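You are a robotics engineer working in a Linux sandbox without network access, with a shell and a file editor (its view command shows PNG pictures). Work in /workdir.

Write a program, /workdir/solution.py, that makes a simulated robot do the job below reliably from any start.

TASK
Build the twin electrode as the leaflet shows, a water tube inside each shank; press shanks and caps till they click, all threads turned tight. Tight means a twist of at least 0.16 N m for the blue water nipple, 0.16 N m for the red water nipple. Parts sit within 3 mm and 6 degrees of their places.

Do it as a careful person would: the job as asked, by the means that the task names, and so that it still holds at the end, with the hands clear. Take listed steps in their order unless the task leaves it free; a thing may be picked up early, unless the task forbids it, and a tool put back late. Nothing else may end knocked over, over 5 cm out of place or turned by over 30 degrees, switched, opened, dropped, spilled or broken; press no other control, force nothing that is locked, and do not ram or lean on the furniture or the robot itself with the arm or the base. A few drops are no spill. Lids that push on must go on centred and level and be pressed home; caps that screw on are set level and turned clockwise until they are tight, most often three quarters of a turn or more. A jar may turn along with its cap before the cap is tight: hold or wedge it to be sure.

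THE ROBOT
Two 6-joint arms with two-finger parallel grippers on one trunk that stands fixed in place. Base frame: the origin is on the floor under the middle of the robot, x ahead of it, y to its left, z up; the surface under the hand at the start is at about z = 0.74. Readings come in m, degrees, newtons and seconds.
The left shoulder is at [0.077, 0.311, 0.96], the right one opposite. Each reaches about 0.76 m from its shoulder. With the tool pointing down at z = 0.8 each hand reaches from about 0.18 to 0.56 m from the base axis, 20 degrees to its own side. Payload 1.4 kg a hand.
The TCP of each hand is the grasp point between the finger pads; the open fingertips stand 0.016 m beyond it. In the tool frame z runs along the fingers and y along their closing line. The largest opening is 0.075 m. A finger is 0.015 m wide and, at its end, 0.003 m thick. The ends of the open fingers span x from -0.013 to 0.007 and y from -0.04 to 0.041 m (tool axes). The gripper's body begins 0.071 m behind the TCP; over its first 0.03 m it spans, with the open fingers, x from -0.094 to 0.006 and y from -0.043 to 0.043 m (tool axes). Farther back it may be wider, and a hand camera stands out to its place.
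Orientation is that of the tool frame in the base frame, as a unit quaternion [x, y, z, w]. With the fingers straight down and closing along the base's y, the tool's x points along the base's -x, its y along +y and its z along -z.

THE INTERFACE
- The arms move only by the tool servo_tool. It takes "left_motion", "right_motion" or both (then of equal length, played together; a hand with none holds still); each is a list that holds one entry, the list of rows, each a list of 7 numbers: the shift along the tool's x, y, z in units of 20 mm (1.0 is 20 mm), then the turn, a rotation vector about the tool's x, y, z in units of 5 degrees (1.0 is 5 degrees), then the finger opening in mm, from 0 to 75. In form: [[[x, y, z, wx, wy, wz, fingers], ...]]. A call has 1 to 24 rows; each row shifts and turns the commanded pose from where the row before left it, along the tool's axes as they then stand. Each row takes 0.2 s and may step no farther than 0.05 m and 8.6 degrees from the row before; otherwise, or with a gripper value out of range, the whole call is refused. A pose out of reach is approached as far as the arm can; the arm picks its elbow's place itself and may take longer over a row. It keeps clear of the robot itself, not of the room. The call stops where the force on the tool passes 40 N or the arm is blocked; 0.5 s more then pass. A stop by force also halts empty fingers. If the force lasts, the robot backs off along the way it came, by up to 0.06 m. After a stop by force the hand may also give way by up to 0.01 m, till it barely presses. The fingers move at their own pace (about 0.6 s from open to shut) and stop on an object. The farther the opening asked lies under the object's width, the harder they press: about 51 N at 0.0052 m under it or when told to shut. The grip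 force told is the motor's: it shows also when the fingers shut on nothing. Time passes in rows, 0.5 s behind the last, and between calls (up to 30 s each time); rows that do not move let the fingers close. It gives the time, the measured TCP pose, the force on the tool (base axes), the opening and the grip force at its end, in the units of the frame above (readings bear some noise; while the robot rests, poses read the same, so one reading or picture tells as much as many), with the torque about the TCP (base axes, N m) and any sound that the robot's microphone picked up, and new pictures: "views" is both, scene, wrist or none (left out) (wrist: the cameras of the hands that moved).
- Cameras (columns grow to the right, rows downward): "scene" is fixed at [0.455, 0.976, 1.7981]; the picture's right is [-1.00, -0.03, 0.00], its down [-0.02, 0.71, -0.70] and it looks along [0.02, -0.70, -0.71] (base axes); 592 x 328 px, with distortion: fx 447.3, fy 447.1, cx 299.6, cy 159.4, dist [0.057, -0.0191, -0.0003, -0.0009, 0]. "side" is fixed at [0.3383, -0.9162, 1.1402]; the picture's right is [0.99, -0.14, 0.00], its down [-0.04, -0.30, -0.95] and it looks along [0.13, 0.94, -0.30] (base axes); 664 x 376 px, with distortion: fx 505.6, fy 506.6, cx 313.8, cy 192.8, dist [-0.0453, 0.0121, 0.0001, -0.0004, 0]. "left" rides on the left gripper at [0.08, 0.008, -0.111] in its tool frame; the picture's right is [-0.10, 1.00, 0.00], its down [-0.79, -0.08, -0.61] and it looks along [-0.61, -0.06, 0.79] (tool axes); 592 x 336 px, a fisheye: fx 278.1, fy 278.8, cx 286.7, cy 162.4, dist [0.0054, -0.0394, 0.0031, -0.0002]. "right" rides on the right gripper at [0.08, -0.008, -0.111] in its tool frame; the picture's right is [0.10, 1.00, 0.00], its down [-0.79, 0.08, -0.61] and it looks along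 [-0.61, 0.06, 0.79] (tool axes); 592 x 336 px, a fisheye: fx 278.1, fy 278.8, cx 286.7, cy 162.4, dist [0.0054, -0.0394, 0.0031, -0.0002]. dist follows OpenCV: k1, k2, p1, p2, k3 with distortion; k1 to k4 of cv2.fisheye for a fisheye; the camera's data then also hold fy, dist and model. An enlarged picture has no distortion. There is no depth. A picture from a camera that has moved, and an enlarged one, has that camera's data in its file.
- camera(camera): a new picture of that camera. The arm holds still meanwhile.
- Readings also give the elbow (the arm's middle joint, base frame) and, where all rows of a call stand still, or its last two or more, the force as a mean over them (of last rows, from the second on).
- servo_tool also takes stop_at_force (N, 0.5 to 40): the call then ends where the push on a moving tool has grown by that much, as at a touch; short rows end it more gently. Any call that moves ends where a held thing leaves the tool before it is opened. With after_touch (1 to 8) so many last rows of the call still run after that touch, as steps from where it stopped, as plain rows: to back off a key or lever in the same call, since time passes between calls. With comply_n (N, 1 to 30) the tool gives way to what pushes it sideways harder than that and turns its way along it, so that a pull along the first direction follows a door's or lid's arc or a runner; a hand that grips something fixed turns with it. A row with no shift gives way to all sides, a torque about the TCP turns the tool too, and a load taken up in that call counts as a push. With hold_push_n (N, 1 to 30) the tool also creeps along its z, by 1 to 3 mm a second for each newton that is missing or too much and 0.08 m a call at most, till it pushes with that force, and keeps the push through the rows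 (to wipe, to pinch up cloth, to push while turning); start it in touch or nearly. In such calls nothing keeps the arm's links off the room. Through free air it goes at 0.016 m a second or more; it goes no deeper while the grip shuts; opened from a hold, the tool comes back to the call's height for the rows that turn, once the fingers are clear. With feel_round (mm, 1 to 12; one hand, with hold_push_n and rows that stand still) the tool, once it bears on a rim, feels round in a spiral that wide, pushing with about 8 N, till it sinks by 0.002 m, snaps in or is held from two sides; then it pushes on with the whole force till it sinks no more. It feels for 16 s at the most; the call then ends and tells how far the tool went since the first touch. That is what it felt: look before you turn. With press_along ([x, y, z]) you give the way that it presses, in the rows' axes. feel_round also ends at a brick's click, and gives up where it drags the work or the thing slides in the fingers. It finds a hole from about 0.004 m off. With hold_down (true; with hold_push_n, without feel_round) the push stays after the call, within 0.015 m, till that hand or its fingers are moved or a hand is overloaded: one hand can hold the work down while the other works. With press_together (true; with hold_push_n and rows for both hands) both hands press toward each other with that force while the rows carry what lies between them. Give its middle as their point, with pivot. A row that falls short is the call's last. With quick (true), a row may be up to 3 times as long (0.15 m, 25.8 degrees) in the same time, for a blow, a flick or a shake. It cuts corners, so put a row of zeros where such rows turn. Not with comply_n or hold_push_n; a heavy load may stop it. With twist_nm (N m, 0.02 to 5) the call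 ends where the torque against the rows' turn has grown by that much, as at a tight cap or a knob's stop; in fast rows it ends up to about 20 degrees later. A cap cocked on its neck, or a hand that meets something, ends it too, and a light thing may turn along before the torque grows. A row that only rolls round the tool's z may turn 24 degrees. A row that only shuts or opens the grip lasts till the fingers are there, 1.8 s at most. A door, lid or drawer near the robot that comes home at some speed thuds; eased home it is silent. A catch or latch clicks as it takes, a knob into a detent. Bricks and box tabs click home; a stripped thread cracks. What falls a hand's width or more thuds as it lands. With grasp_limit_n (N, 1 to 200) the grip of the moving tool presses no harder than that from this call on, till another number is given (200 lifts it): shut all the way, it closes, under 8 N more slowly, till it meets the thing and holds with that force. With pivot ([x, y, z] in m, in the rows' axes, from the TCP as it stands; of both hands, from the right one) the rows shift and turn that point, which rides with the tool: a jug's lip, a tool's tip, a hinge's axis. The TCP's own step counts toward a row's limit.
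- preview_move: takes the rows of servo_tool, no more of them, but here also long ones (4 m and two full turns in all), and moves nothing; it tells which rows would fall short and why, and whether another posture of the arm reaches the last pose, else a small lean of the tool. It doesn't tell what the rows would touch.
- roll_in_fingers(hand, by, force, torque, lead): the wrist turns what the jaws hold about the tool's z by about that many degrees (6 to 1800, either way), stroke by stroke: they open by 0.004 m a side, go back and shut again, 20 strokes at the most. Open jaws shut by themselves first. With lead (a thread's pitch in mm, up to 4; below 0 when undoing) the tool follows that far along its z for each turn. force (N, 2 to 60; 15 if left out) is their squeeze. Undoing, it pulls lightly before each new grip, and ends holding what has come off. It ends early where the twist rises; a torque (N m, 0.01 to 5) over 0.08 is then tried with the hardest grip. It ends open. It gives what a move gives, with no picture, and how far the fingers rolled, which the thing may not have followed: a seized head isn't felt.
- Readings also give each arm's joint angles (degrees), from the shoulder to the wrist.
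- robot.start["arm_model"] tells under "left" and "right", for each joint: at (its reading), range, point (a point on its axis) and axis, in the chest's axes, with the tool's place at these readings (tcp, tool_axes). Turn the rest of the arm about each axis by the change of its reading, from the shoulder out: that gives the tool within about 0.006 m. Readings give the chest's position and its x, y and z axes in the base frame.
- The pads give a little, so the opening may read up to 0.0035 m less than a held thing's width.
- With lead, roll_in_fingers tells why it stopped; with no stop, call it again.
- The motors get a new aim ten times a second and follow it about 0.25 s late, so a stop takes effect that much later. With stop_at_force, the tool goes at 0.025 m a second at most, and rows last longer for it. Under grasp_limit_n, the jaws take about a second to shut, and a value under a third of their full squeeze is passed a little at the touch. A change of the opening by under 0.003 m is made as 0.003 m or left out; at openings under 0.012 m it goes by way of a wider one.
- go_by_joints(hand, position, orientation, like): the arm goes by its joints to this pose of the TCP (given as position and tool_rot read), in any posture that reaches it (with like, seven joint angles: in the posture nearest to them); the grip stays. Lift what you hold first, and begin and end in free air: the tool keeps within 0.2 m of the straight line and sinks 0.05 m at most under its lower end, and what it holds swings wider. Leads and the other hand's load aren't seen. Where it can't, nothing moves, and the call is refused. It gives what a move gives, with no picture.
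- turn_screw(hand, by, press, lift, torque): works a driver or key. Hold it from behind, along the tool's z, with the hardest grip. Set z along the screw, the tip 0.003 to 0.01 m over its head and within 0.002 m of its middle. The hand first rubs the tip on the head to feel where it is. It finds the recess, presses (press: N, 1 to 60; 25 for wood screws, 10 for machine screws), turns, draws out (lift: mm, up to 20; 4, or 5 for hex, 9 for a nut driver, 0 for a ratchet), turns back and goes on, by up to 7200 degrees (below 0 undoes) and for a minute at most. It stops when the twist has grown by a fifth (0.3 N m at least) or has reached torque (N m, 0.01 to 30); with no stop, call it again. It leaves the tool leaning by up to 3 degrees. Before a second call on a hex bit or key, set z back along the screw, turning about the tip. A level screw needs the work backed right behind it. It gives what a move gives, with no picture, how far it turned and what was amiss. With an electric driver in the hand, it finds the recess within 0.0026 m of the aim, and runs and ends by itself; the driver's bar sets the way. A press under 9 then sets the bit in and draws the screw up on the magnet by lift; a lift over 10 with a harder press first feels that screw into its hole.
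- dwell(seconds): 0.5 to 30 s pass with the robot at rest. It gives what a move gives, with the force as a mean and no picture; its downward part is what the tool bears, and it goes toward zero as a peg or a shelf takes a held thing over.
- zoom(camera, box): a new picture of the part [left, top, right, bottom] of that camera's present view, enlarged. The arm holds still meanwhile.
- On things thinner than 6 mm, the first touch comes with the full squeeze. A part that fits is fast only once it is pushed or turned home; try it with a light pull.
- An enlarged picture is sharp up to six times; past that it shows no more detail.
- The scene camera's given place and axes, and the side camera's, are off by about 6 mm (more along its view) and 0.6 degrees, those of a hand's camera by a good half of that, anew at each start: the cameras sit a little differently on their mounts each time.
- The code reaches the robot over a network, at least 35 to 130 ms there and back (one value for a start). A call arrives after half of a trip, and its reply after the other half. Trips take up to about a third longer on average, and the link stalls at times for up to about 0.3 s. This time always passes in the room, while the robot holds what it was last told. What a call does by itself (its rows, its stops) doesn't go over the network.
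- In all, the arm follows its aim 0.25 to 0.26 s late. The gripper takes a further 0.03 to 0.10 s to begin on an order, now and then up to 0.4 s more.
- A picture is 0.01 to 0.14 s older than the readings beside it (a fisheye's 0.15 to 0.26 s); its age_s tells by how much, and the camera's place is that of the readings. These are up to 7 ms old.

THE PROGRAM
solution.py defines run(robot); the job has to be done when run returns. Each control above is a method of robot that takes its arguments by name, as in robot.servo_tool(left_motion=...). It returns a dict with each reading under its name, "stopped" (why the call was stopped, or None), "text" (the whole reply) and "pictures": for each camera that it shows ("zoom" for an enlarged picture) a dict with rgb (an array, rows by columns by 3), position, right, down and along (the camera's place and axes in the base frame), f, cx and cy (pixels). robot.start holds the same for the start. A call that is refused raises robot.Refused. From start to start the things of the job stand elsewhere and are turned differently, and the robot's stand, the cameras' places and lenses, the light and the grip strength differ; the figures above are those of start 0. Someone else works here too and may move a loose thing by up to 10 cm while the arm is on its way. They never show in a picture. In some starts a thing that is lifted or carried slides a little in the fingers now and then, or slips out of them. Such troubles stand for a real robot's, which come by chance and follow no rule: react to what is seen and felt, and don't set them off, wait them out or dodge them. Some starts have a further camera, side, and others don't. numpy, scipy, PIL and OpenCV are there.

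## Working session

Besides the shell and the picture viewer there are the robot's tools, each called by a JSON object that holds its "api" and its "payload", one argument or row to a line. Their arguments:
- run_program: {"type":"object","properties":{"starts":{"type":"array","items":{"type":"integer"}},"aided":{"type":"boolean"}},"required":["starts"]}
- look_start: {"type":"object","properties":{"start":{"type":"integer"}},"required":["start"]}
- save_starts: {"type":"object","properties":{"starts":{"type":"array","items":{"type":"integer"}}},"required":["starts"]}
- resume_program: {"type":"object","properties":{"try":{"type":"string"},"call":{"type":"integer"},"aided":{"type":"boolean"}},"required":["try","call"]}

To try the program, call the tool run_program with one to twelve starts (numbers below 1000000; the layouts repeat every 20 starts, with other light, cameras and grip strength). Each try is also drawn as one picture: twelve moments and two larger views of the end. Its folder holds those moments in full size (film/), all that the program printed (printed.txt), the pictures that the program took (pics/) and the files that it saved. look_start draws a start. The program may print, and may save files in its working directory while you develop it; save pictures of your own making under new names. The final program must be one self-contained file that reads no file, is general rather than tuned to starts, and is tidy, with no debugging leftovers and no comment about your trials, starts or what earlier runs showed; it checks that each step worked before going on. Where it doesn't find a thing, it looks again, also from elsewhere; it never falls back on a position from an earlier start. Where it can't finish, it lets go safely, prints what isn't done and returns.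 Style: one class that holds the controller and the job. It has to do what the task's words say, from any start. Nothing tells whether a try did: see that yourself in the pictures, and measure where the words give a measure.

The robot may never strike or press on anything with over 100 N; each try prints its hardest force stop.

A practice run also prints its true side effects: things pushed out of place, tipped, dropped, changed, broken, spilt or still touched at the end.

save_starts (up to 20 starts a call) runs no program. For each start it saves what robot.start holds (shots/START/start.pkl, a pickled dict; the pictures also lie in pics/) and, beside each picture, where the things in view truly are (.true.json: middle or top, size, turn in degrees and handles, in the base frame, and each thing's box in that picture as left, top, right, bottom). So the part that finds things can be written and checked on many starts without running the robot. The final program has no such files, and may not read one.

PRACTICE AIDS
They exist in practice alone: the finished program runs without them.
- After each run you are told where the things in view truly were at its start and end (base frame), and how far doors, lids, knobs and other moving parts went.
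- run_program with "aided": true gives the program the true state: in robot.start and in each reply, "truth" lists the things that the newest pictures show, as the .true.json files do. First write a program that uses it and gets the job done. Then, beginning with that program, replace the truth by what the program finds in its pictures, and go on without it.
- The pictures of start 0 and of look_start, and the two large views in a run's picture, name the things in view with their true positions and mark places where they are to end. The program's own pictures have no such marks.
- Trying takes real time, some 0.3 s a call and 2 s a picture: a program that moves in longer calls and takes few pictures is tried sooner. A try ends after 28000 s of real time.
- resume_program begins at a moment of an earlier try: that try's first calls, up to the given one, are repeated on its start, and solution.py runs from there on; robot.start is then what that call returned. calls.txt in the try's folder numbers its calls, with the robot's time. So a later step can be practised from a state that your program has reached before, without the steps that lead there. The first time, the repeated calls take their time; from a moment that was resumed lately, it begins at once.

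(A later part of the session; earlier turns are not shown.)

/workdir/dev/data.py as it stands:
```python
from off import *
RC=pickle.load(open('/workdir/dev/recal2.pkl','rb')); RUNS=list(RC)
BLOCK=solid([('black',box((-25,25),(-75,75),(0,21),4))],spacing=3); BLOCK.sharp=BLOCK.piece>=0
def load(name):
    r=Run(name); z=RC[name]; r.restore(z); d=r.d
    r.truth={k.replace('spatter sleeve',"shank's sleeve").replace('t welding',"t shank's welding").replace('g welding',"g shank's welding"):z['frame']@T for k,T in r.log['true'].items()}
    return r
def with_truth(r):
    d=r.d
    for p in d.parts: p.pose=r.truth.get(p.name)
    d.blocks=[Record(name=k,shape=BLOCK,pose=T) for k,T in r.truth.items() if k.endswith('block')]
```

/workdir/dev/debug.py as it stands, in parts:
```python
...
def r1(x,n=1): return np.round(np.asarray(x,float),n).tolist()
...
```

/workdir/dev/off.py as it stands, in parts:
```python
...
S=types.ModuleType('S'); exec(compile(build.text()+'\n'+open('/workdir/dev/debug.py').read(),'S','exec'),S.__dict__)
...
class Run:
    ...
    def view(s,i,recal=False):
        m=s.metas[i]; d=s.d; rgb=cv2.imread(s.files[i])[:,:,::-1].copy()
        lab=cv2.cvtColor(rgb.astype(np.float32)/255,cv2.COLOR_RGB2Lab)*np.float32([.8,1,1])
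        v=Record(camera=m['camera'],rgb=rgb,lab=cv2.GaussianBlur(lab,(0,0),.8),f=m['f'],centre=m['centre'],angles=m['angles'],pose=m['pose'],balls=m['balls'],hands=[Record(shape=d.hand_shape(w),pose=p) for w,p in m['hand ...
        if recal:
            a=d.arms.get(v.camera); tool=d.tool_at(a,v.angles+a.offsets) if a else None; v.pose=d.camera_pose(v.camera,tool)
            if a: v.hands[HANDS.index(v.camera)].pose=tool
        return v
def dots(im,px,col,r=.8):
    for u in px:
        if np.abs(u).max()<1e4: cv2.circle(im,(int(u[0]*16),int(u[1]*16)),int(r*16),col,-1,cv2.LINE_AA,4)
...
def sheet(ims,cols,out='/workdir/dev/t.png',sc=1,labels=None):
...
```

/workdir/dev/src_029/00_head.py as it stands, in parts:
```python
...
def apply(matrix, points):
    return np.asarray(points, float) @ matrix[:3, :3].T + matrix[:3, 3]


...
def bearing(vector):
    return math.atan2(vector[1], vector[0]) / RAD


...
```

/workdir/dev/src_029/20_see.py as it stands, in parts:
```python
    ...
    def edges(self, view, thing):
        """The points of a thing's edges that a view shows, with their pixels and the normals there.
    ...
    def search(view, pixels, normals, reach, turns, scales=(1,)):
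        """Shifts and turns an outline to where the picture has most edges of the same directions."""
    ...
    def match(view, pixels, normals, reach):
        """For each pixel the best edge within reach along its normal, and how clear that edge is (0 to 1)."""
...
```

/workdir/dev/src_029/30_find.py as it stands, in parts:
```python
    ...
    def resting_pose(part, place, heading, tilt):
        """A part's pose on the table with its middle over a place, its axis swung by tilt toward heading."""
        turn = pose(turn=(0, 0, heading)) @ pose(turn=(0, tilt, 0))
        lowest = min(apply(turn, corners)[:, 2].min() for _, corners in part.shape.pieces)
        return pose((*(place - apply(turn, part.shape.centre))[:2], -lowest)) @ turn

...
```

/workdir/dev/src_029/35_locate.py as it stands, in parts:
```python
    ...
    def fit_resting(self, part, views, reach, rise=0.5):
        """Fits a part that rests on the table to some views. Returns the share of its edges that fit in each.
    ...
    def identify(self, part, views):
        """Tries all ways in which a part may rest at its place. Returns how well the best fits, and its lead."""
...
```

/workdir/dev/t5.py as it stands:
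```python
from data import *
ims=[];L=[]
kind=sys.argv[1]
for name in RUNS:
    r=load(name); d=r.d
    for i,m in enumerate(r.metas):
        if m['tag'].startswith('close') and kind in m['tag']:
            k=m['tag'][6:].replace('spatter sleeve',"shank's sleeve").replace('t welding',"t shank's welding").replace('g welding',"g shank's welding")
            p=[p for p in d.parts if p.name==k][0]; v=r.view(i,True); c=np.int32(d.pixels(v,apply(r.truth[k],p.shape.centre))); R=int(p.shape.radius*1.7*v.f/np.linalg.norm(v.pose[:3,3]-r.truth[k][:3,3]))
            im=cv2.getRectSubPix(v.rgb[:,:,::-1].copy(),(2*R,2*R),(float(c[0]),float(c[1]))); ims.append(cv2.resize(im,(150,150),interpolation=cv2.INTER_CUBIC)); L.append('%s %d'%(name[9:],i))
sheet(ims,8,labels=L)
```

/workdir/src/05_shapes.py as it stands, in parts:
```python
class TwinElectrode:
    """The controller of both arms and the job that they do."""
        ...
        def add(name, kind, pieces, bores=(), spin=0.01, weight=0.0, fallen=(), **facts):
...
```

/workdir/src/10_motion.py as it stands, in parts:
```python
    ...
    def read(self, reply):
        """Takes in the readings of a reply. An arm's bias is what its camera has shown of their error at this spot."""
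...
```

View /workdir/dev/t.png

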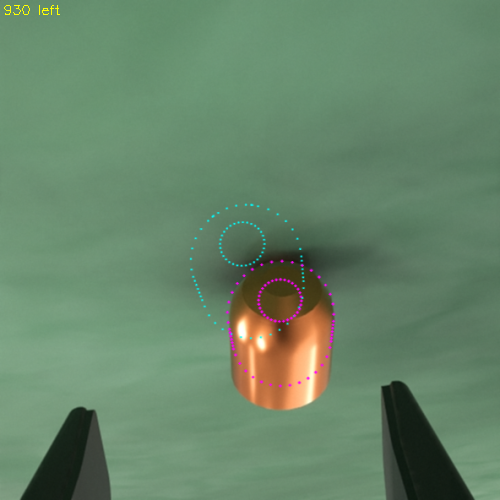

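```bash
cd /workdir/dev; cat off.py; cat ../src/20_see.py
```

```text
"""offline access to a run: rebuilds the controller and its views"""
import sys,pickle,glob,types,time,numpy as np,cv2,os
sys.path.insert(0,'/workdir/dev'); import build
S=types.ModuleType('S'); exec(compile(build.text()+'\n'+open('/workdir/dev/debug.py').read(),'S','exec'),S.__dict__)
globals().update({k:v for k,v in S.__dict__.items() if not k.startswith('__')})
def fake(st):
    r=types.SimpleNamespace(start=pickle.load(open(f'/workdir/shots/{st%20}/start.pkl','rb')),Refused=Exception); return S.Debug(r)
class Run:
    def __init__(s,name):
        s.dir=f'/workdir/runs/{name}/'; s.log=pickle.load(open(s.dir+'log.pkl','rb')); s.metas=s.log['metas']; s.st=int(name.split('start')[1]); s.d=fake(s.st); s.restore(s.log['state'])
        s.files=sorted(glob.glob(s.dir+'pics/*_zoom.png'),key=lambda f:int(os.path.basename(f).split('_')[0]))[-len(s.metas):]
    def restore(s,z):
        d=s.d; d.holder.pose=z['holder']
        for h,a in d.arms.items(): a.offsets=z['offsets'][h]
        for n,c in d.cameras.items():
            if n in z['errors']: c.error=z['errors'][n]; c.mount=z['mounts'][n]
    def view(s,i,recal=False):
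        m=s.metas[i]; d=s.d; rgb=cv2.imread(s.files[i])[:,:,::-1].copy()
        lab=cv2.cvtColor(rgb.astype(np.float32)/255,cv2.COLOR_RGB2Lab)*np.float32([.8,1,1])
        v=Record(camera=m['camera'],rgb=rgb,lab=cv2.GaussianBlur(lab,(0,0),.8),f=m['f'],centre=m['centre'],angles=m['angles'],pose=m['pose'],balls=m['balls'],hands=[Record(shape=d.hand_shape(w),pose=p) for w,p in m['hands']],n=m['n'],meta=m)
        if recal:
            a=d.arms.get(v.camera); tool=d.tool_at(a,v.angles+a.offsets) if a else None; v.pose=d.camera_pose(v.camera,tool)
            if a: v.hands[HANDS.index(v.camera)].pose=tool
        return v
def dots(im,px,col,r=.8):
    for u in px:
        if np.abs(u).max()<1e4: cv2.circle(im,(int(u[0]*16),int(u[1]*16)),int(r*16),col,-1,cv2.LINE_AA,4)
def overlay(d,v,things,cols=((0,255,255),(255,0,255),(255,255,0)),im=None):
    im=v.rgb[:,:,::-1].copy() if im is None else im
    for k,t in enumerate(things): dots(im,d.edges(v,t)[1],cols[min(k,len(cols)-1)])
    return im
def sheet(ims,cols,out='/workdir/dev/t.png',sc=1,labels=None):
    ims=[cv2.resize(i,None,fx=sc,fy=sc,interpolation=cv2.INTER_AREA) if sc!=1 else i for i in ims]
    H=max(i.shape[0] for i in ims); W=max(i.shape[1] for i in ims); o=np.zeros((H*((len(ims)+cols-1)//cols),W*cols,3),np.uint8)
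    for k,i in enumerate(ims):
        i=np.ascontiguousarray(i)
        if labels: cv2.putText(i,str(labels[k]),(3,14),0,.45,(0,255,255),1)
        o[k//cols*H:k//cols*H+i.shape[0],k%cols*W:k%cols*W+i.shape[1]]=i
    cv2.imwrite(out,o)

    # ------------------------------------------------------------------ pictures

    @staticmethod
    def given_pose(picture):
        left, _, right = np.linalg.svd(np.array([picture['right'], picture['down'], picture['along']], float).T)
        given = pose(np.multiply(picture['position'], 1000) - TABLE)
        given[:3, :3] = left @ right
        return given

    def camera_pose(self, name, tool=None):
        """Where a camera truly is; for a hand's camera, with the tool at this pose or as it stands."""
        camera = self.cameras[name]
        if tool is None:
            tool = self.arms[name].pose if name in HANDS else pose()
        return tool @ camera.mount @ pose(camera.error[:3], camera.error[3:])

    def through_lens(self, name, points):
        """The pixels of a camera's plain picture for points in its frame."""
        lens = self.cameras[name].lens
        matrix = np.array([[lens['f'], 0, lens['cx']], [0, lens.get('fy', lens['f']), lens['cy']], [0, 0, 1.0]])
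        project = cv2.fisheye.projectPoints if lens.get('model') == 'fisheye' else cv2.projectPoints
        terms = np.array(lens.get('dist', np.zeros(4)), float)
        return project(np.array(points, float).reshape(-1, 1, 3), np.zeros(3), np.zeros(3), matrix, terms)[0][:, 0]

    def look(self, name, target, radius):
        """An enlarged picture of the ball with this radius round a target."""
        point = apply(inverse(self.camera_pose(name)), target)
        point[2] = max(point[2], 0.3 * np.linalg.norm(point))
        lens = self.cameras[name].lens
        size = np.array(lens['rgb'].shape[1::-1])
        half = max(lens['f'] * radius / np.linalg.norm(point), 50 if name in HANDS else size[1] / 12)
        half = min(half, size[1] / 2) * (np.ones(2) if name in HANDS else size / size[1])
        middle = np.clip(self.through_lens(name, point)[0], half, size - half)
        reply = self.robot.zoom(camera=name, box=[int(edge) for edge in (*(middle - half), *(middle + half))])
        return self.view_of(name, self.listen(reply)['pictures']['zoom'])

    def view_of(self, name, picture):
        """A picture with its camera's best known pose and with the hands as they stand in it."""
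        angles = None
        if name in HANDS:
            angles = self.angles_for(self.arms[name], self.given_pose(picture) @ inverse(self.cameras[name].mount))
        tools = {hand: pose(arm.bias) @ self.tool_at(arm, angles + arm.offsets) if hand == name else arm.pose
                 for hand, arm in self.arms.items()}
        lab = cv2.cvtColor(picture['rgb'].astype(np.float32) / 255, cv2.COLOR_RGB2Lab) * np.float32([0.8, 1, 1])
        return Record(camera=name, rgb=picture['rgb'], lab=cv2.GaussianBlur(lab, (0, 0), 0.8), f=picture['f'],
                      centre=np.array([picture['cx'], picture['cy']]), angles=angles,
                      pose=self.camera_pose(name, tools.get(name)),
                      hands=[Record(shape=self.hand_shape(self.arms[hand].width), pose=tools[hand]) for hand in HANDS],
                      balls=np.vstack([self.arm_balls(arm, arm.angles)[:6] for arm in self.arms.values()]))

    @staticmethod
    def pixels(view, points):
        """Where points of the world lie in a view."""
        seen = apply(inverse(view.pose), points)
        return seen[..., :2] / np.maximum(seen[..., 2:], 1.0) * view.f + view.centre

    @staticmethod
    def on_level(view, pixels, height):
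        """The points at a height that some pixels of a view show."""
        flat = (np.asarray(pixels, float) - view.centre) / view.f
        rays = np.concatenate([flat, np.ones_like(flat[..., :1])], axis=-1) @ view.pose[:3, :3].T
        return view.pose[:3, 3] + rays * (height - view.pose[2, 3]) / np.minimum(rays[..., 2:], -1e-3)

    @staticmethod
    def behind(eye, points, thing, margin):
        """Which points a thing, grown by a margin, hides from an eye."""
        back, shape = inverse(thing.pose), thing.shape
        eye, points = apply(back, eye), apply(back, points)
        near = np.linalg.norm(np.cross(unit(points - eye), shape.centre - eye), axis=1) < shape.radius + margin + 1
        hidden = np.zeros(len(points), bool)
        if near.any():
            height = points[near] @ shape.planes[:, :3].T + shape.planes[:, 3] - margin
            rise = (eye - points[near]) @ shape.planes[:, :3].T
            crossing = -height / np.where(np.abs(rise) < 1e-9, 1e-9, rise)
            enters = np.maximum.reduceat(np.where(rise < 0, crossing, 0), shape.starts, axis=1)
            leaves = np.minimum.reduceat(np.where(rise < 0, 1, crossing), shape.starts, axis=1)
            hidden[near] = ((np.maximum(enters, 0) < leaves) & (leaves < 1)).any(axis=1)
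        return hidden

    def in_sight(self, eye, points, hands, balls, things):
        """Which points an eye sees past the hands, the arms and some things."""
        rays = points - eye
        along = np.clip((balls[:, :3] - eye) @ rays.T / (rays ** 2).sum(1), 0, 1)
        seen = (np.linalg.norm(eye + along[..., None] * rays - balls[:, None, :3], axis=2) > balls[:, 3:]).all(axis=0)
        for hand in hands:
            seen &= ~self.behind(eye, points, hand, 0.8)
        for thing in things:
            seen &= ~self.behind(eye, points, thing, -0.3)
        return seen

    def edges(self, view, thing):
        """The points of a thing's edges that a view shows, with their pixels and the normals there.

        Inner edges of a face that is seen edge-on are left out, since they would be taken for the outline.
        """
        shape, eye = thing.shape, view.pose[:3, 3]
        facing = (shape.normals * unit(apply(inverse(thing.pose), eye) - shape.points)[:, None]).sum(2)
        index = np.flatnonzero(shape.sharp & ((facing.prod(axis=1) < 0) | shape.crease & (facing.min(axis=1) > 0.25)))
        points = apply(thing.pose, shape.points[index])
        pixels = self.pixels(view, points)
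        keep = ((pixels > 3) & (pixels < np.array(view.lab.shape[1::-1]) - 4)).all(axis=1)
        if keep.any():
            hands, others = ([item for item in items if item is not thing] for items in (view.hands, self.things()))
            keep[keep] = self.in_sight(eye, points[keep], hands, view.balls, [thing] + others)
        index, points, pixels = index[keep], points[keep], pixels[keep]
        along = unit(self.pixels(view, points + 0.1 * shape.tangents[index] @ thing.pose[:3, :3].T) - pixels)
        return shape.points[index], pixels, along[:, ::-1] * (-1, 1)

    @staticmethod
    def search(view, pixels, normals, reach, turns, scales=(1,)):
        """Shifts and turns an outline to where the picture has most edges of the same directions."""
        step = 4 if reach > 30 else 2
        small = cv2.resize(view.lab, None, fx=1 / step, fy=1 / step, interpolation=cv2.INTER_AREA)
        dx, dy = (cv2.Sobel(small, cv2.CV_32F, *order) / 8 for order in ((1, 0), (0, 1)))
        xx, yy, xy = (dx * dx).sum(2), (dy * dy).sum(2), (dx * dy).sum(2)
        strength, direction = 1 - 3 / (np.sqrt(xx + yy) + 3), 0.5 * np.arctan2(2 * xy, xx - yy)
        span = int(reach / step)
        maps = [np.pad(cv2.GaussianBlur(strength * np.cos(direction - k * np.pi / 12) ** 8, (0, 0), 1.0), 2 * span + 1,
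                       constant_values=0.1) for k in range(12)]
        middle, best, found = pixels.mean(0), -1, pixels
        for turn, scale in itertools.product(turns, scales):
            moved = (pixels - middle) @ pose(turn=(0, 0, turn))[:2, :2].T * scale + middle
            bins = np.round((np.arctan2(normals[:, 1], normals[:, 0]) + turn * RAD) * 12 / np.pi).astype(int) % 12
            cells = np.clip(np.round((moved + 0.5) / step - 0.5), -span, np.add(small.shape[1::-1], span - 1))
            score = sum(maps[k][y:y + 2 * span + 1, x:x + 2 * span + 1]
                        for k, (x, y) in zip(bins, cells.astype(int) + span + 1))
            if score.max() > best:
                best = score.max()
                found = moved + step * (np.array(np.unravel_index(score.argmax(), score.shape))[::-1] - span)
        return found

    @staticmethod
    def match(view, pixels, normals, reach):
        """For each pixel the best edge within reach along its normal, and how clear that edge is (0 to 1)."""
        step = 0.5 if reach < 8 else 1.0
        offsets = np.arange(-reach - 1, reach + 1.01, step)
        line = pixels[:, None] + offsets[:, None] * normals[:, None]
        profile = sum(cv2.remap(view.lab, (line + side * normals[:, None, ::-1] * (1, -1)).astype(np.float32), None,
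                                cv2.INTER_LINEAR, borderMode=cv2.BORDER_REPLICATE) for side in (-1.5, 0, 1.5)) / 3
        slope = np.linalg.norm(profile[:, 2:] - profile[:, :-2], axis=2) / (2 * step)
        before, peak, after, offsets = slope[:, :-2], slope[:, 1:-1], slope[:, 2:], offsets[2:-2]
        merit = ((peak >= before) & (peak > after)) * peak / (peak + 3) * np.exp(-0.5 * (offsets / reach) ** 2)
        at = np.arange(len(pixels)), merit.argmax(1)
        curve = np.minimum(before[at] - 2 * peak[at] + after[at], -1e-6)
        shift = offsets[at[1]] + step * np.clip(0.5 * (before[at] - after[at]) / curve, -1, 1)
        return pixels + shift[:, None] * normals, (merit[at] > 0) * np.clip((peak[at] - 0.6) / 2.5, 0, 1)

    def adjust(self, loose, links):
        """Moves views and things, each held back by its spread, so that points come to lie on their pixel lines."""
        column = {id(item): slice(6 * k, 6 * k + 6) for k, item in enumerate(loose)}
        spread = np.concatenate([item.spread for item in loose])
        for _ in range(4):
            matrix, pull = np.diag(spread ** -2.0), np.concatenate([item.moved for item in loose]) / spread ** 2
            for view, thing, points, normals, targets, weights, scale in links:
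                relative = inverse(view.pose) @ thing.pose
                seen = apply(relative, points)
                flat = seen[:, :2] / seen[:, 2:]
                miss = ((flat * view.f + view.centre - targets) * normals).sum(1)
                slope = view.f / seen[:, 2:] * np.c_[normals, -(normals * flat).sum(1)]
                rows = np.zeros((len(points), len(spread)))
                if id(view) in column:
                    rows[:, column[id(view)]] = -np.c_[slope, np.cross(seen, slope) * RAD]
                if id(thing) in column:
                    local = slope @ relative[:3, :3]
                    rows[:, column[id(thing)]] = np.c_[local, np.cross(points - thing.shape.centre, local) * RAD]
                trust = weights / (scale * (1 + (miss / scale) ** 2)) ** 2
                matrix += rows.T @ (rows * trust[:, None])
                pull += rows.T @ (trust * miss)
            change = np.linalg.solve(matrix, pull)
            for item in loose:
                item.moved = item.moved - change[column[id(item)]]
                pivot = item.shape.centre if hasattr(item, 'shape') else np.zeros(3)
                item.pose = item.guess @ about(pivot, item.moved[:3], item.moved[3:])

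    @staticmethod
    def loosen(item, shift, turn):
        """Lets a view or a thing move from its present pose, by about so much along and about its own axes."""
        item.guess, item.moved = item.pose, np.zeros(6)
        item.spread = np.r_[np.ones(3) * shift, np.ones(3) * turn]
        return item

    def snap(self, loose, views, thing, reach, turns, scales=(1,)):
        """Brings a thing's outline roughly onto its picture in each view; reach is in mm."""
        links = []
        for view in views:
            points, pixels, normals = self.edges(view, thing)
            if len(points) >= 8:
                every = slice(None, None, 1 + len(points) // 200)
                points, pixels, normals = points[every], pixels[every], normals[every]
                span = reach * view.f / np.linalg.norm(apply(thing.pose, points.mean(0)) - view.pose[:3, 3])
                found = self.search(view, pixels, normals, min(span, 140), turns, scales)
                links += [(view, thing, points, np.tile(axis, (len(points), 1)), found, 8, 40) for axis in np.eye(2)]
        self.adjust(loose, links)

    def refine(self, loose, views, things, reaches=(10, 6, 4, 3, 2)):
        """Fits the things' edges to the pictures. Returns, by view and thing, the share of edge points that fit."""
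        shares = np.zeros((len(views), len(things)))
        for reach in reaches:
            links = []
            for at in np.ndindex(shares.shape):
                view, thing = views[at[0]], things[at[1]]
                points, pixels, normals = self.edges(view, thing)
                if len(points):
                    slop = 0.3 * view.f / np.linalg.norm(apply(thing.pose, points.mean(0)) - view.pose[:3, 3])
                    targets, weights = self.match(view, pixels, normals, reach + slop)
                    links.append((view, thing, points, normals, targets, weights, (reach + slop) / 2 + 0.3))
                    fits = np.abs(((targets - pixels) * normals).sum(1)) < 0.8 + slop
                    shares[at] = weights[fits].sum() / max(len(points), 12)
            self.adjust(loose, links)
        return shares

    def best_fit(self, loose, views, things, reach):
        """Fits things from where they are and after rough searches for the first. Returns the best fit's shares."""
        start, options = [(item.moved, item.pose) for item in loose], []
        for wide in (0, 1, 2.5):
            for item, state in zip(loose, start):
                item.moved, item.pose = state
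            if wide:
                self.snap(loose[:1], views, things[0], reach * wide, np.arange(-2, 3) * 4 * wide)
            shares = self.refine(loose, views, things, (14, 10, 6, 4, 3, 2))[:, 0]
            merit = shares.mean() - 0.015 * np.linalg.norm(loose[0].moved[:3])
            options.append((merit, shares, [(item.moved, item.pose) for item in loose]))
            if merit > 0.85 - 0.2 * wide:
                break
        _, shares, states = max(options, key=lambda option: option[0])
        for item, state in zip(loose, states):
            item.moved, item.pose = state
        return shares
```

```bash
cd /workdir/dev; cat > t3.py <<'E'
from off import *
import re
ims=[];labs=[]
for name in sorted(os.listdir('/workdir/runs')):
    if not name.startswith(('028','031','032')): continue
    L=open(f'/workdir/runs/{name}/notes.txt').read().split('\n'); step=None; cases={}
    for l in L:
        m=re.search(r'STEP (.*) (loose|held|set)',l)
        if m: step=m.group(1)
        m=re.match(r'\[(\d+) .*last look \[([\d.]+)\]',l)
        if m: cases.setdefault((int(m.group(1)),step),[]).append(float(m.group(2)))
    cases={k:v for k,v in cases.items() if max(v)<0.66}
    if not cases: continue
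    r=Run(name); d=r.d; ns=[m['n'] for m in r.metas]
    for (n,step),sh in cases.items():
        v=r.view(ns.index(n)); m=v.meta; d.holder.pose=m['holder']; d.leaflet.pose=m['leaflet']
        for p in d.parts: p.state,p.pose=m['parts'][p.name]
        for b,T in zip(d.blocks,m['blocks']): b.pose=T
        p=next(p for p in d.parts if p.name==step); before=p.pose; out=[]; im=v.rgb[:,:,::-1].copy()
        for (rise,reach),col in zip(((.5,8),(2.5,8),(.5,18),(2.5,18)),((255,255,0),(255,0,255),(0,255,255),(0,0,255))):
            p.pose=before; s=d.fit_resting(p,[v],reach,rise)[0]; out.append('%.2f/%.0f'%(s,np.linalg.norm(p.moved[:3])))
            if reach==18: dots(im,d.edges(v,p)[1],col,1.6)
        print(name,n,step,v.camera,out); ims.append(cv2.resize(im,(240,240),interpolation=cv2.INTER_AREA)); labs.append(name[-3:]+' %d'%n)
sheet(ims,6,labels=labs)
E
OMP_NUM_THREADS=1 python3 t3.py
```

```text
028_start101 840 long shank's welding cap left ['0.08/8', '0.07/7', '0.02/1', '0.31/24']
028_start103 415 red dust cap left ['0.00/0', '0.00/0', '0.00/0', '0.00/0']
028_start106 555 long shank left ['0.62/2', '0.66/3', '0.64/2', '0.68/3']
028_start106 641 short shank left ['0.51/4', '0.60/4', '0.51/4', '0.60/4']
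028_start107 62 blue water nipple left ['0.00/0', '0.00/0', '0.00/0', '0.00/0']
028_start110 73 blue water nipple left ['0.00/0', '0.00/0', '0.00/0', '0.00/0']
028_start111 236 red water nipple right ['0.08/6', '0.08/5', '0.06/2', '0.06/2']
028_start111 742 short shank's sleeve left ['0.41/19', '0.84/8', '0.41/19', '0.84/8']
028_start111 750 short shank's sleeve left ['0.44/14', '0.86/9', '0.44/14', '0.86/9']
028_start111 758 short shank's sleeve left ['0.46/22', '0.85/11', '0.46/22', '0.85/11']
028_start111 766 short shank's sleeve left ['0.37/22', '0.96/10', '0.37/22', '0.96/10']
028_start111 774 short shank's sleeve left ['0.51/22', '0.90/9', '0.51/22', '0.90/9']
028_start111 782 short shank's sleeve left ['0.37/16', '0.91/9', '0.37/16', '0.91/9']
028_start111 790 short shank's sleeve left ['0.41/12', '0.92/9', '0.41/12', '0.92/9']
028_start112 521 long shank left ['0.61/2', '0.60/2', '0.60/2', '0.59/2']
028_start112 611 short shank left ['0.56/1', '0.61/1', '0.56/1', '0.61/1']
028_start119 62 blue water nipple left ['0.00/0', '0.00/0', '0.00/0', '0.00/0']
028_start119 640 short shank right ['0.66/3', '0.68/3', '0.66/3', '0.68/3']
031_start133 724 short shank right ['0.61/2', '0.62/3', '0.61/2', '0.62/3']
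031_start135 585 long shank right ['0.60/3', '0.61/4', '0.60/3', '0.61/4']
031_start137 571 long shank left ['0.65/2', '0.64/2', '0.65/2', '0.65/2']
031_start144 592 long shank left ['0.50/2', '0.51/2', '0.51/2', '0.55/2']
032_start161 578 long shank left ['0.61/1', '0.62/1', '0.61/1', '0.62/1']
032_start161 689 short shank left ['0.47/1', '0.48/3', '0.47/1', '0.48/3']
032_start161 930 short shank's welding cap left ['0.48/23', '0.51/11', '0.32/18', '0.47/10']
032_start161 941 short shank's welding cap left ['0.41/21', '0.52/10', '0.20/14', '0.42/11']
032_start161 952 short shank's welding cap left ['0.46/21', '0.53/9', '0.32/12', '0.40/11']
032_start162 596 short shank left ['0.02/2', '0.04/4', '0.02/2', '0.20/13']
032_start172 545 long shank left ['0.01/2', '0.01/4', '0.02/11', '0.02/14']
032_start176 530 long shank left ['0.42/2', '0.46/5', '0.57/3', '0.60/6']
032_start176 643 short shank left ['0.56/6', '0.58/6', '0.56/6', '0.58/6']
032_start178 382 blue dust cap left ['0.00/0', '0.00/0', '0.13/23', '0.13/17']
032_start193 480 red dust cap right ['0.01/0', '0.02/0', '0.01/1', '0.02/1']
```

View /workdir/dev/t.png

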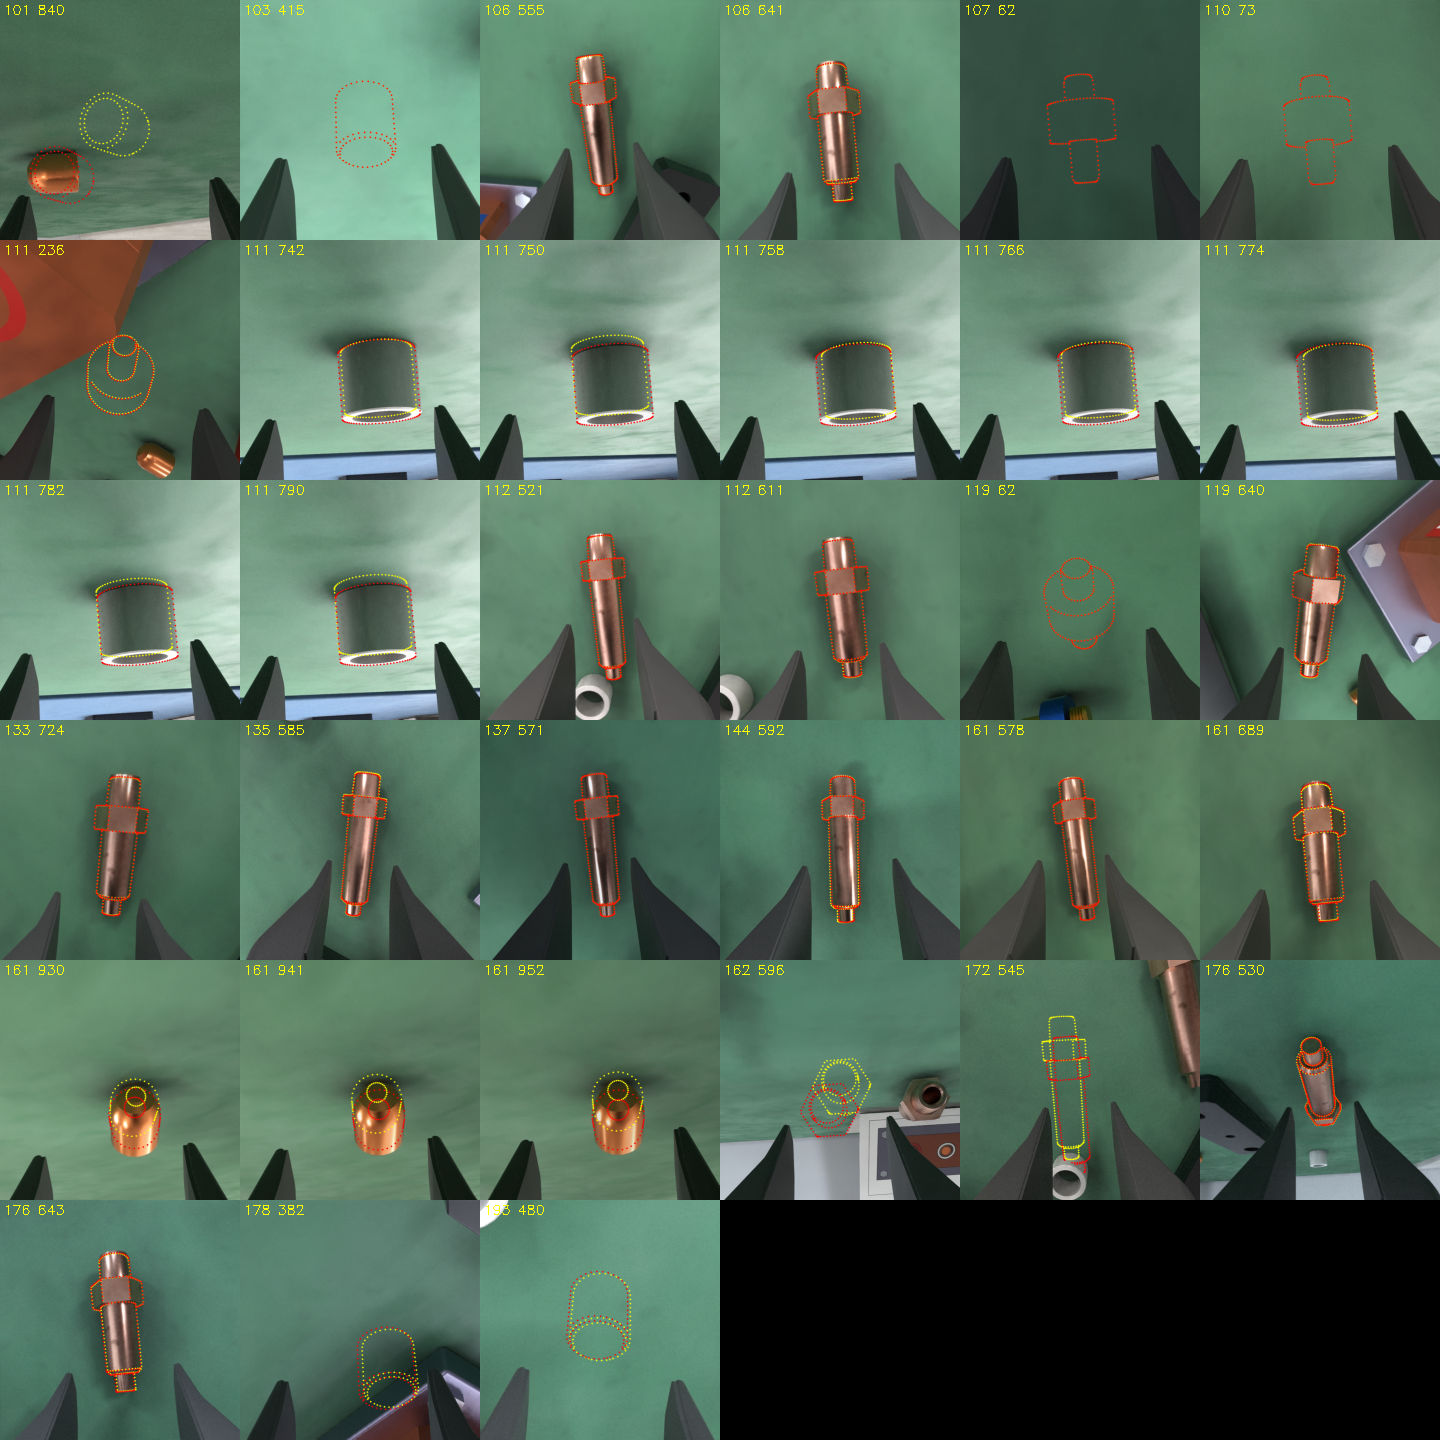

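```bash
cd /workdir/dev; cat > t4.py <<'E'
from off import *
r=Run('032_start161'); d=r.d
for m in r.metas:
    if 920<m['n']<967:
        p=m['parts']["short shank's welding cap"][1]
        ts=[(k,t) for k,t in m['true'].items() if 'welding' in k and t[0][2,3]<50]
        print(m['n'],m['camera'],'est',None if p is None else (r1(apply(p,(0,0,10))),r1(p[:3,2],2)),[(r1(apply(t[0],(0,0,10))),r1(t[0][:3,2],2),t[1]) for k,t in ts],'cam',r1(m['pose'][:3,3],0),r1(m['pose'][:3,2],2))
E
OMP_NUM_THREADS=1 python3 t4.py; python3 pv.py 032_start161 926 930 934 937 962 965
```

```text
926 right est ([397.3, -249.7, 6.3], [-0.5, 0.87, 0.0]) [([387.0, -251.0, 9.0], [0.2, 0.88, -0.44], 926)] cam [394.0, -300.0, 237.0] [-0.05, 0.49, -0.87]
930 left est ([395.8, -244.7, 7.9], [-0.72, 0.69, -0.0]) [([387.0, -251.0, 9.0], [0.2, 0.88, -0.44], 930)] cam [279.0, -121.0, 64.0] [0.67, -0.74, -0.07]
934 right est ([404.0, -246.8, 14.1], [-0.7, 0.72, -0.0]) [([387.0, -251.0, 9.0], [0.2, 0.88, -0.44], 934)] cam [400.0, -297.0, 244.0] [-0.04, 0.49, -0.87]
937 right est ([396.0, -244.2, 7.9], [-0.72, 0.69, 0.0]) [([387.0, -251.0, 9.0], [0.2, 0.88, -0.44], 937)] cam [362.0, -153.0, 221.0] [0.28, -0.61, -0.74]
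941 left est ([396.6, -247.4, 8.0], [-0.72, 0.7, -0.0]) [([387.0, -251.0, 9.0], [0.2, 0.88, -0.44], 941)] cam [280.0, -121.0, 63.0] [0.67, -0.74, -0.07]
945 right est ([404.0, -247.0, 14.2], [-0.68, 0.74, -0.0]) [([387.0, -251.0, 9.0], [0.2, 0.88, -0.44], 945)] cam [400.0, -296.0, 243.0] [-0.05, 0.49, -0.87]
948 right est ([396.0, -244.5, 7.9], [-0.71, 0.7, -0.0]) [([387.0, -251.0, 9.0], [0.2, 0.88, -0.44], 948)] cam [363.0, -152.0, 220.0] [0.28, -0.61, -0.74]
952 left est ([396.7, -247.3, 8.0], [-0.72, 0.7, -0.0]) [([387.0, -251.0, 9.0], [0.2, 0.88, -0.44], 952)] cam [281.0, -118.0, 61.0] [0.67, -0.74, -0.07]
956 right est ([403.6, -247.2, 14.3], [-0.67, 0.74, -0.0]) [([387.0, -251.0, 9.0], [0.2, 0.88, -0.44], 956)] cam [400.0, -298.0, 243.0] [-0.05, 0.5, -0.87]
959 right est ([396.0, -244.7, 7.9], [-0.72, 0.69, -0.0]) [([387.0, -251.0, 9.0], [0.2, 0.88, -0.44], 959)] cam [362.0, -153.0, 220.0] [0.28, -0.61, -0.74]
962 right est ([396.6, -247.4, 8.0], [-0.65, 0.76, -0.0]) [([387.0, -251.0, 9.0], [0.2, 0.88, -0.44], 962)] cam [224.0, -274.0, 234.0] [0.8, 0.18, -0.57]
965 right est ([396.5, -244.5, 8.0], [-0.65, 0.76, -0.0]) [([387.0, -251.0, 9.0], [0.2, 0.88, -0.44], 965)] cam [387.0, -228.0, 188.0] [-0.09, 0.02, -1.0]
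```

View /workdir/dev/t.png

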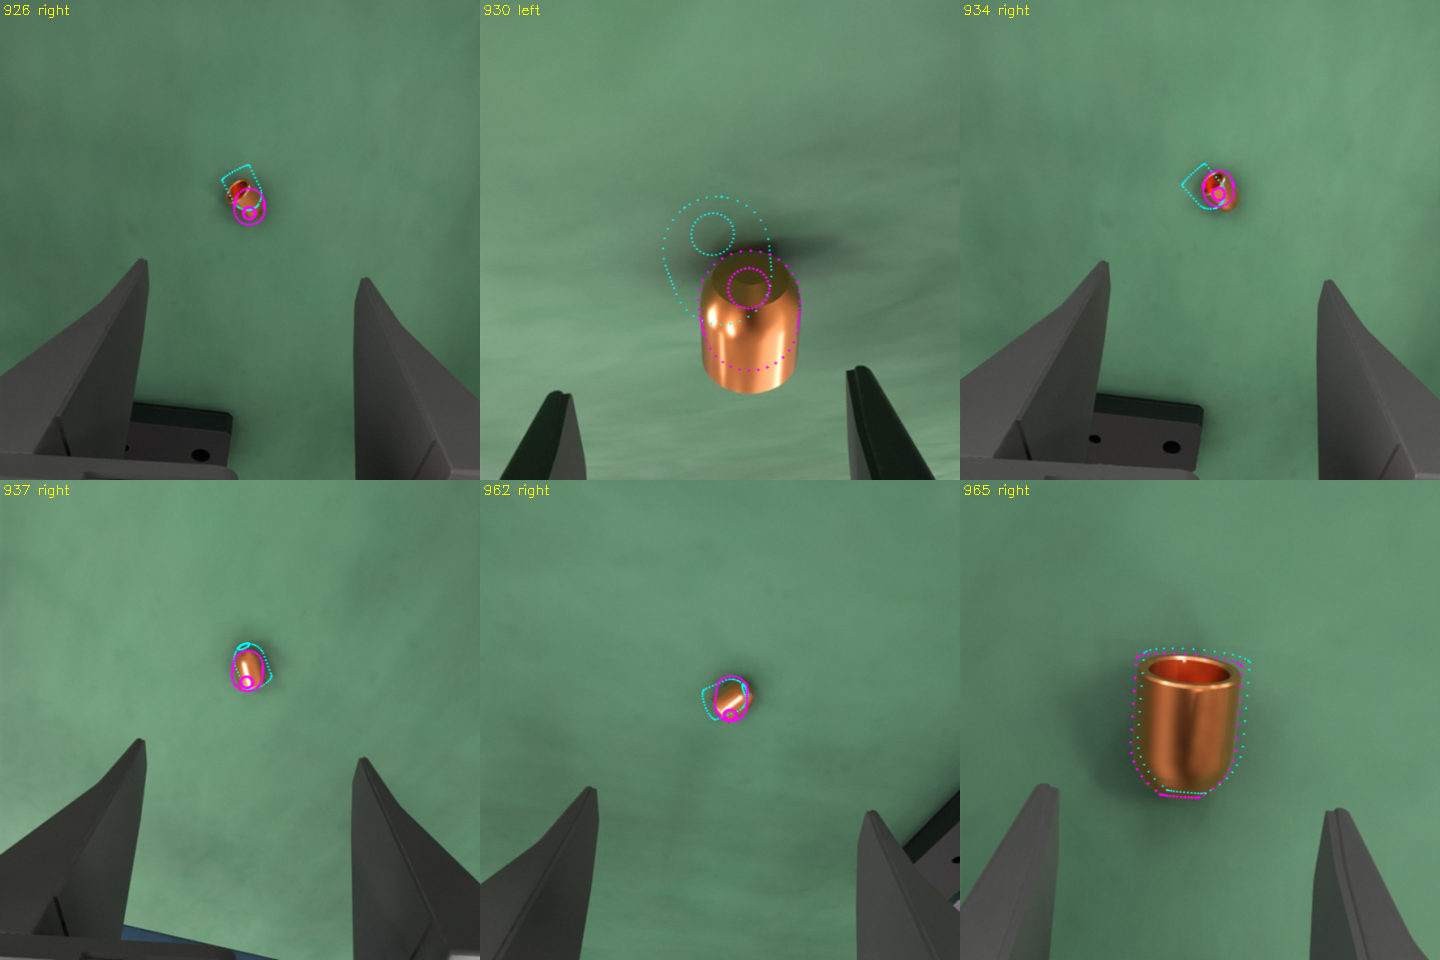

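```bash
cd /workdir/dev; cat > t4.py <<'E'
import pickle,glob,numpy as np,collections,sys,types
from types import SimpleNamespace as Record
out=collections.defaultdict(collections.Counter)
for f in sorted(glob.glob('/workdir/runs/0[23][0-9]_*/log.pkl')):
    run=f.split('/')[-2]
    if run<'024': continue
    try: log=pickle.load(open(f,'rb'))
    except Exception as e: print(run,e); continue
    seen=set(); first={}
    for m in log['metas']:
        if 'true' not in m: continue
        held=any(s=='held' for s,_ in m['parts'].values())
        for k,(T,n) in m['true'].items():
            if n!=m['n'] or 'block' in k or 'leaf' in k or held: continue
            kind=k.split()[-1] if 'welding' not in k else 'welding'
            L={'nipple':40,'cap':20,'tube':94,'shank':86,'sleeve':24,'welding':20}[kind]
            c=T[:3,3]+T[:3,2]*L/2
            if c[2]>32: continue
            tilt=round(np.degrees(np.arccos(np.clip(T[2,2],-1,1))))
            key=(k,tuple(np.round(c[:2]/12)),round(tilt/6))
            first.setdefault(k,key)
            if key!=first[k] and key not in seen: seen.add(key); out[kind][tilt]+=1
for k,v in out.items(): print(k,sorted(v.items()))
E
OMP_NUM_THREADS=1 python3 t4.py
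```

```text
Traceback (most recent call last):
  File "/workdir/dev/t4.py", line 16, in <module>
    L={'nipple':40,'cap':20,'tube':94,'shank':86,'sleeve':24,'welding':20}[kind]
      ~~~~~~~~~~~~~~~~~~~~~~~~~~~~~~~~~~~~~~~~~~~~~~~~~~~~~~~~~~~~~~~~~~~~^^^^^^
KeyError: 'tip'
```

```bash
cd /workdir/dev; sed -i "s/'welding':20}\[kind\]/'welding':20}.get(kind,0)/" t4.py; OMP_NUM_THREADS=1 python3 t4.py
```

```text
nipple [(90, 34), (117, 1)]
cap [(0, 6), (26, 1), (89, 2)]
welding [(90, 48), (116, 1), (117, 1), (180, 1)]
shank [(92, 31), (94, 40)]
```

```bash
cd /workdir/dev; cat > t3.py <<'E'
from off import *
import re
for name in sorted(os.listdir('/workdir/runs')):
    if not name.startswith(('031','032')): continue
    L=open(f'/workdir/runs/{name}/notes.txt').read().split('\n'); step=None; cases=[]
    for l in L:
        m=re.search(r'STEP (.*) (loose|held|set)',l)
        if m: step=m.group(1); count=0
        m=re.match(r'\[(\d+) .*identify \w+ \[([\d.]+), ([\d.]+)\] \[(.*?)\] \[(.*?)\]',l)
        if m and 'welding' in step: cases.append((int(m.group(1)),step,eval(m.group(4)),eval(m.group(5))))
    r=Run(name); d=r.d; ns=[m['n'] for m in r.metas]; out=[]
    for n,step,c,ax in cases:
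        v=r.view(ns.index(n)); m=v.meta; d.holder.pose=m['holder']; d.leaflet.pose=m['leaflet']
        for p in d.parts: p.state,p.pose=m['parts'][p.name]
        for b,T in zip(d.blocks,m['blocks']): b.pose=T
        p=next(p for p in d.parts if p.name==step); res=[]
        tr=min([t for k,t in m['true'].items() if 'welding' in k],key=lambda t:np.linalg.norm(apply(t[0],(0,0,10))-c))[0]
        for tilts in ((90,),(116,)):
            p.tilts=tilts; p.pose=d.resting_pose(p,np.array(c,float),bearing(ax),90)
            res.append(S.TwinElectrode.identify(d,p,[v])[0])
        out.append('%d:%d %.0f/%.0f'%(n,np.degrees(np.arccos(tr[2,2])),res[0]*100,res[1]*100))
    print(name[-3:],' | '.join(out),flush=True)
E
OMP_NUM_THREADS=1 python3 t3.py
```

```text
120 805:90 76/67 | 864:90 93/73
131 841:90 84/60 | 901:90 83/62
132 761:90 68/58 | 764:90 83/71 | 793:90 95/64
133 849:90 90/63 | 864:90 79/65 | 883:90 86/86 | 948:90 88/64 | 966:90 93/80
135 823:90 81/69 | 826:90 77/83 | 884:90 83/57
137 824:90 91/90 | 884:90 98/59
144 818:90 77/62 | 821:90 95/69 | 839:90 71/64 | 842:90 90/69 | 906:90 86/60
153 868:90 94/66 | 884:90 90/68 | 903:90 74/74 | 906:90 92/68 | 965:90 77/66 | 982:90 81/79
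161 826:90 84/62 | 845:90 66/57 | 848:90 88/84 | 907:90 61/54 | 910:90 80/81 | 926:116 74/71 | 934:116 76/72 | 937:116 62/81 | 945:116 72/69 | 948:116 62/77 | 956:116 76/72 | 959:116 63/81 | 962:116 66/86
162 769:90 79/68 | 825:90 94/81
165 885:90 82/72 | 949:90 89/68 | 970:90 79/80
167 790:90 94/55 | 849:90 83/64 | 868:90 68/48 | 871:90 95/68
169 770:90 88/71 | 790:90 78/62 | 861:90 78/68
172 796:90 69/57 | 799:90 78/72 | 867:90 84/79
173 849:90 95/64 | 865:90 93/67 | 885:90 79/79 | 940:90 84/63 | 956:90 84/81
174 802:90 80/65 | 859:90 93/57
176 787:90 72/56 | 846:90 69/63 | 849:90 95/75
177 829:90 93/88 | 892:90 81/61
178 806:90 81/66 | 824:90 100/58 | 893:90 82/76
193 839:90 98/64 | 854:90 91/66 | 872:90 76/81 | 941:90 79/63 | 956:90 72/58 | 959:90 83/74
```

```bash
cd /workdir/dev; sed -e "s/'welding' in step/'nipple' in step/; s/if 'welding' in k/if 'nipple' in k/; s/((90,),(116,))/((90,),(117,),(55,))/; s/(0,0,10)/(0,0,20)/; s/'%d:%d %.0f\/%.0f'%(n,np.degrees(np.arccos(tr\[2,2\])),res\[0\]\*100,res\[1\]\*100)/'%d:%d %.0f\/%.0f\/%.0f'%(n,np.degrees(np.arccos(tr[2,2])),res[0]*100,res[1]*100,res[2]*100)/" t3.py > t5.py; OMP_NUM_THREADS=1 python3 t5.py
```

```text
120 78:90 87/53/51 | 231:90 92/50/42
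131 81:90 94/52/50 | 98:90 90/57/49 | 246:90 95/61/58
132 111:90 93/43/50 | 251:90 94/50/47
133 59:52 55/44/92 | 277:90 84/46/41
135 59:90 84/45/45 | 62:90 96/49/46 | 78:90 76/46/50 | 81:90 92/52/48 | 218:90 78/55/59
137 53:90 86/47/46 | 196:90 85/53/51 | 213:90 84/55/46
144 66:90 96/47/57 | 85:90 86/56/57 | 229:90 90/63/55
153 73:52 56/48/88 | 290:90 83/50/44
161 59:90 90/43/46 | 203:90 92/60/42
162 51:90 94/53/43 | 195:90 87/62/54
165 91:90 76/42/45 | 94:90 84/55/49 | 316:90 93/57/44 | 336:90 94/51/49
167 68:90 71/46/46 | 71:90 91/53/48 | 216:90 94/43/51
169 67:90 91/74/54 | 208:90 83/52/50 | 211:90 93/57/53
172 74:90 94/44/45 | 223:90 99/50/44
173 91:52 55/43/89 | 296:90 88/49/42
174 89:117 41/97/48 | 106:90 80/68/50 | 241:90 95/64/45
176 66:90 96/48/39 | 82:90 86/45/43 | 231:90 91/48/46
177 76:90 88/55/46 | 222:90 95/53/46 | 254:90 75/49/49
178 56:90 96/50/50 | 76:90 79/44/52 | 79:90 91/51/51 | 232:90 76/47/42
193 79:52 53/44/85 | 294:90 91/52/50
```

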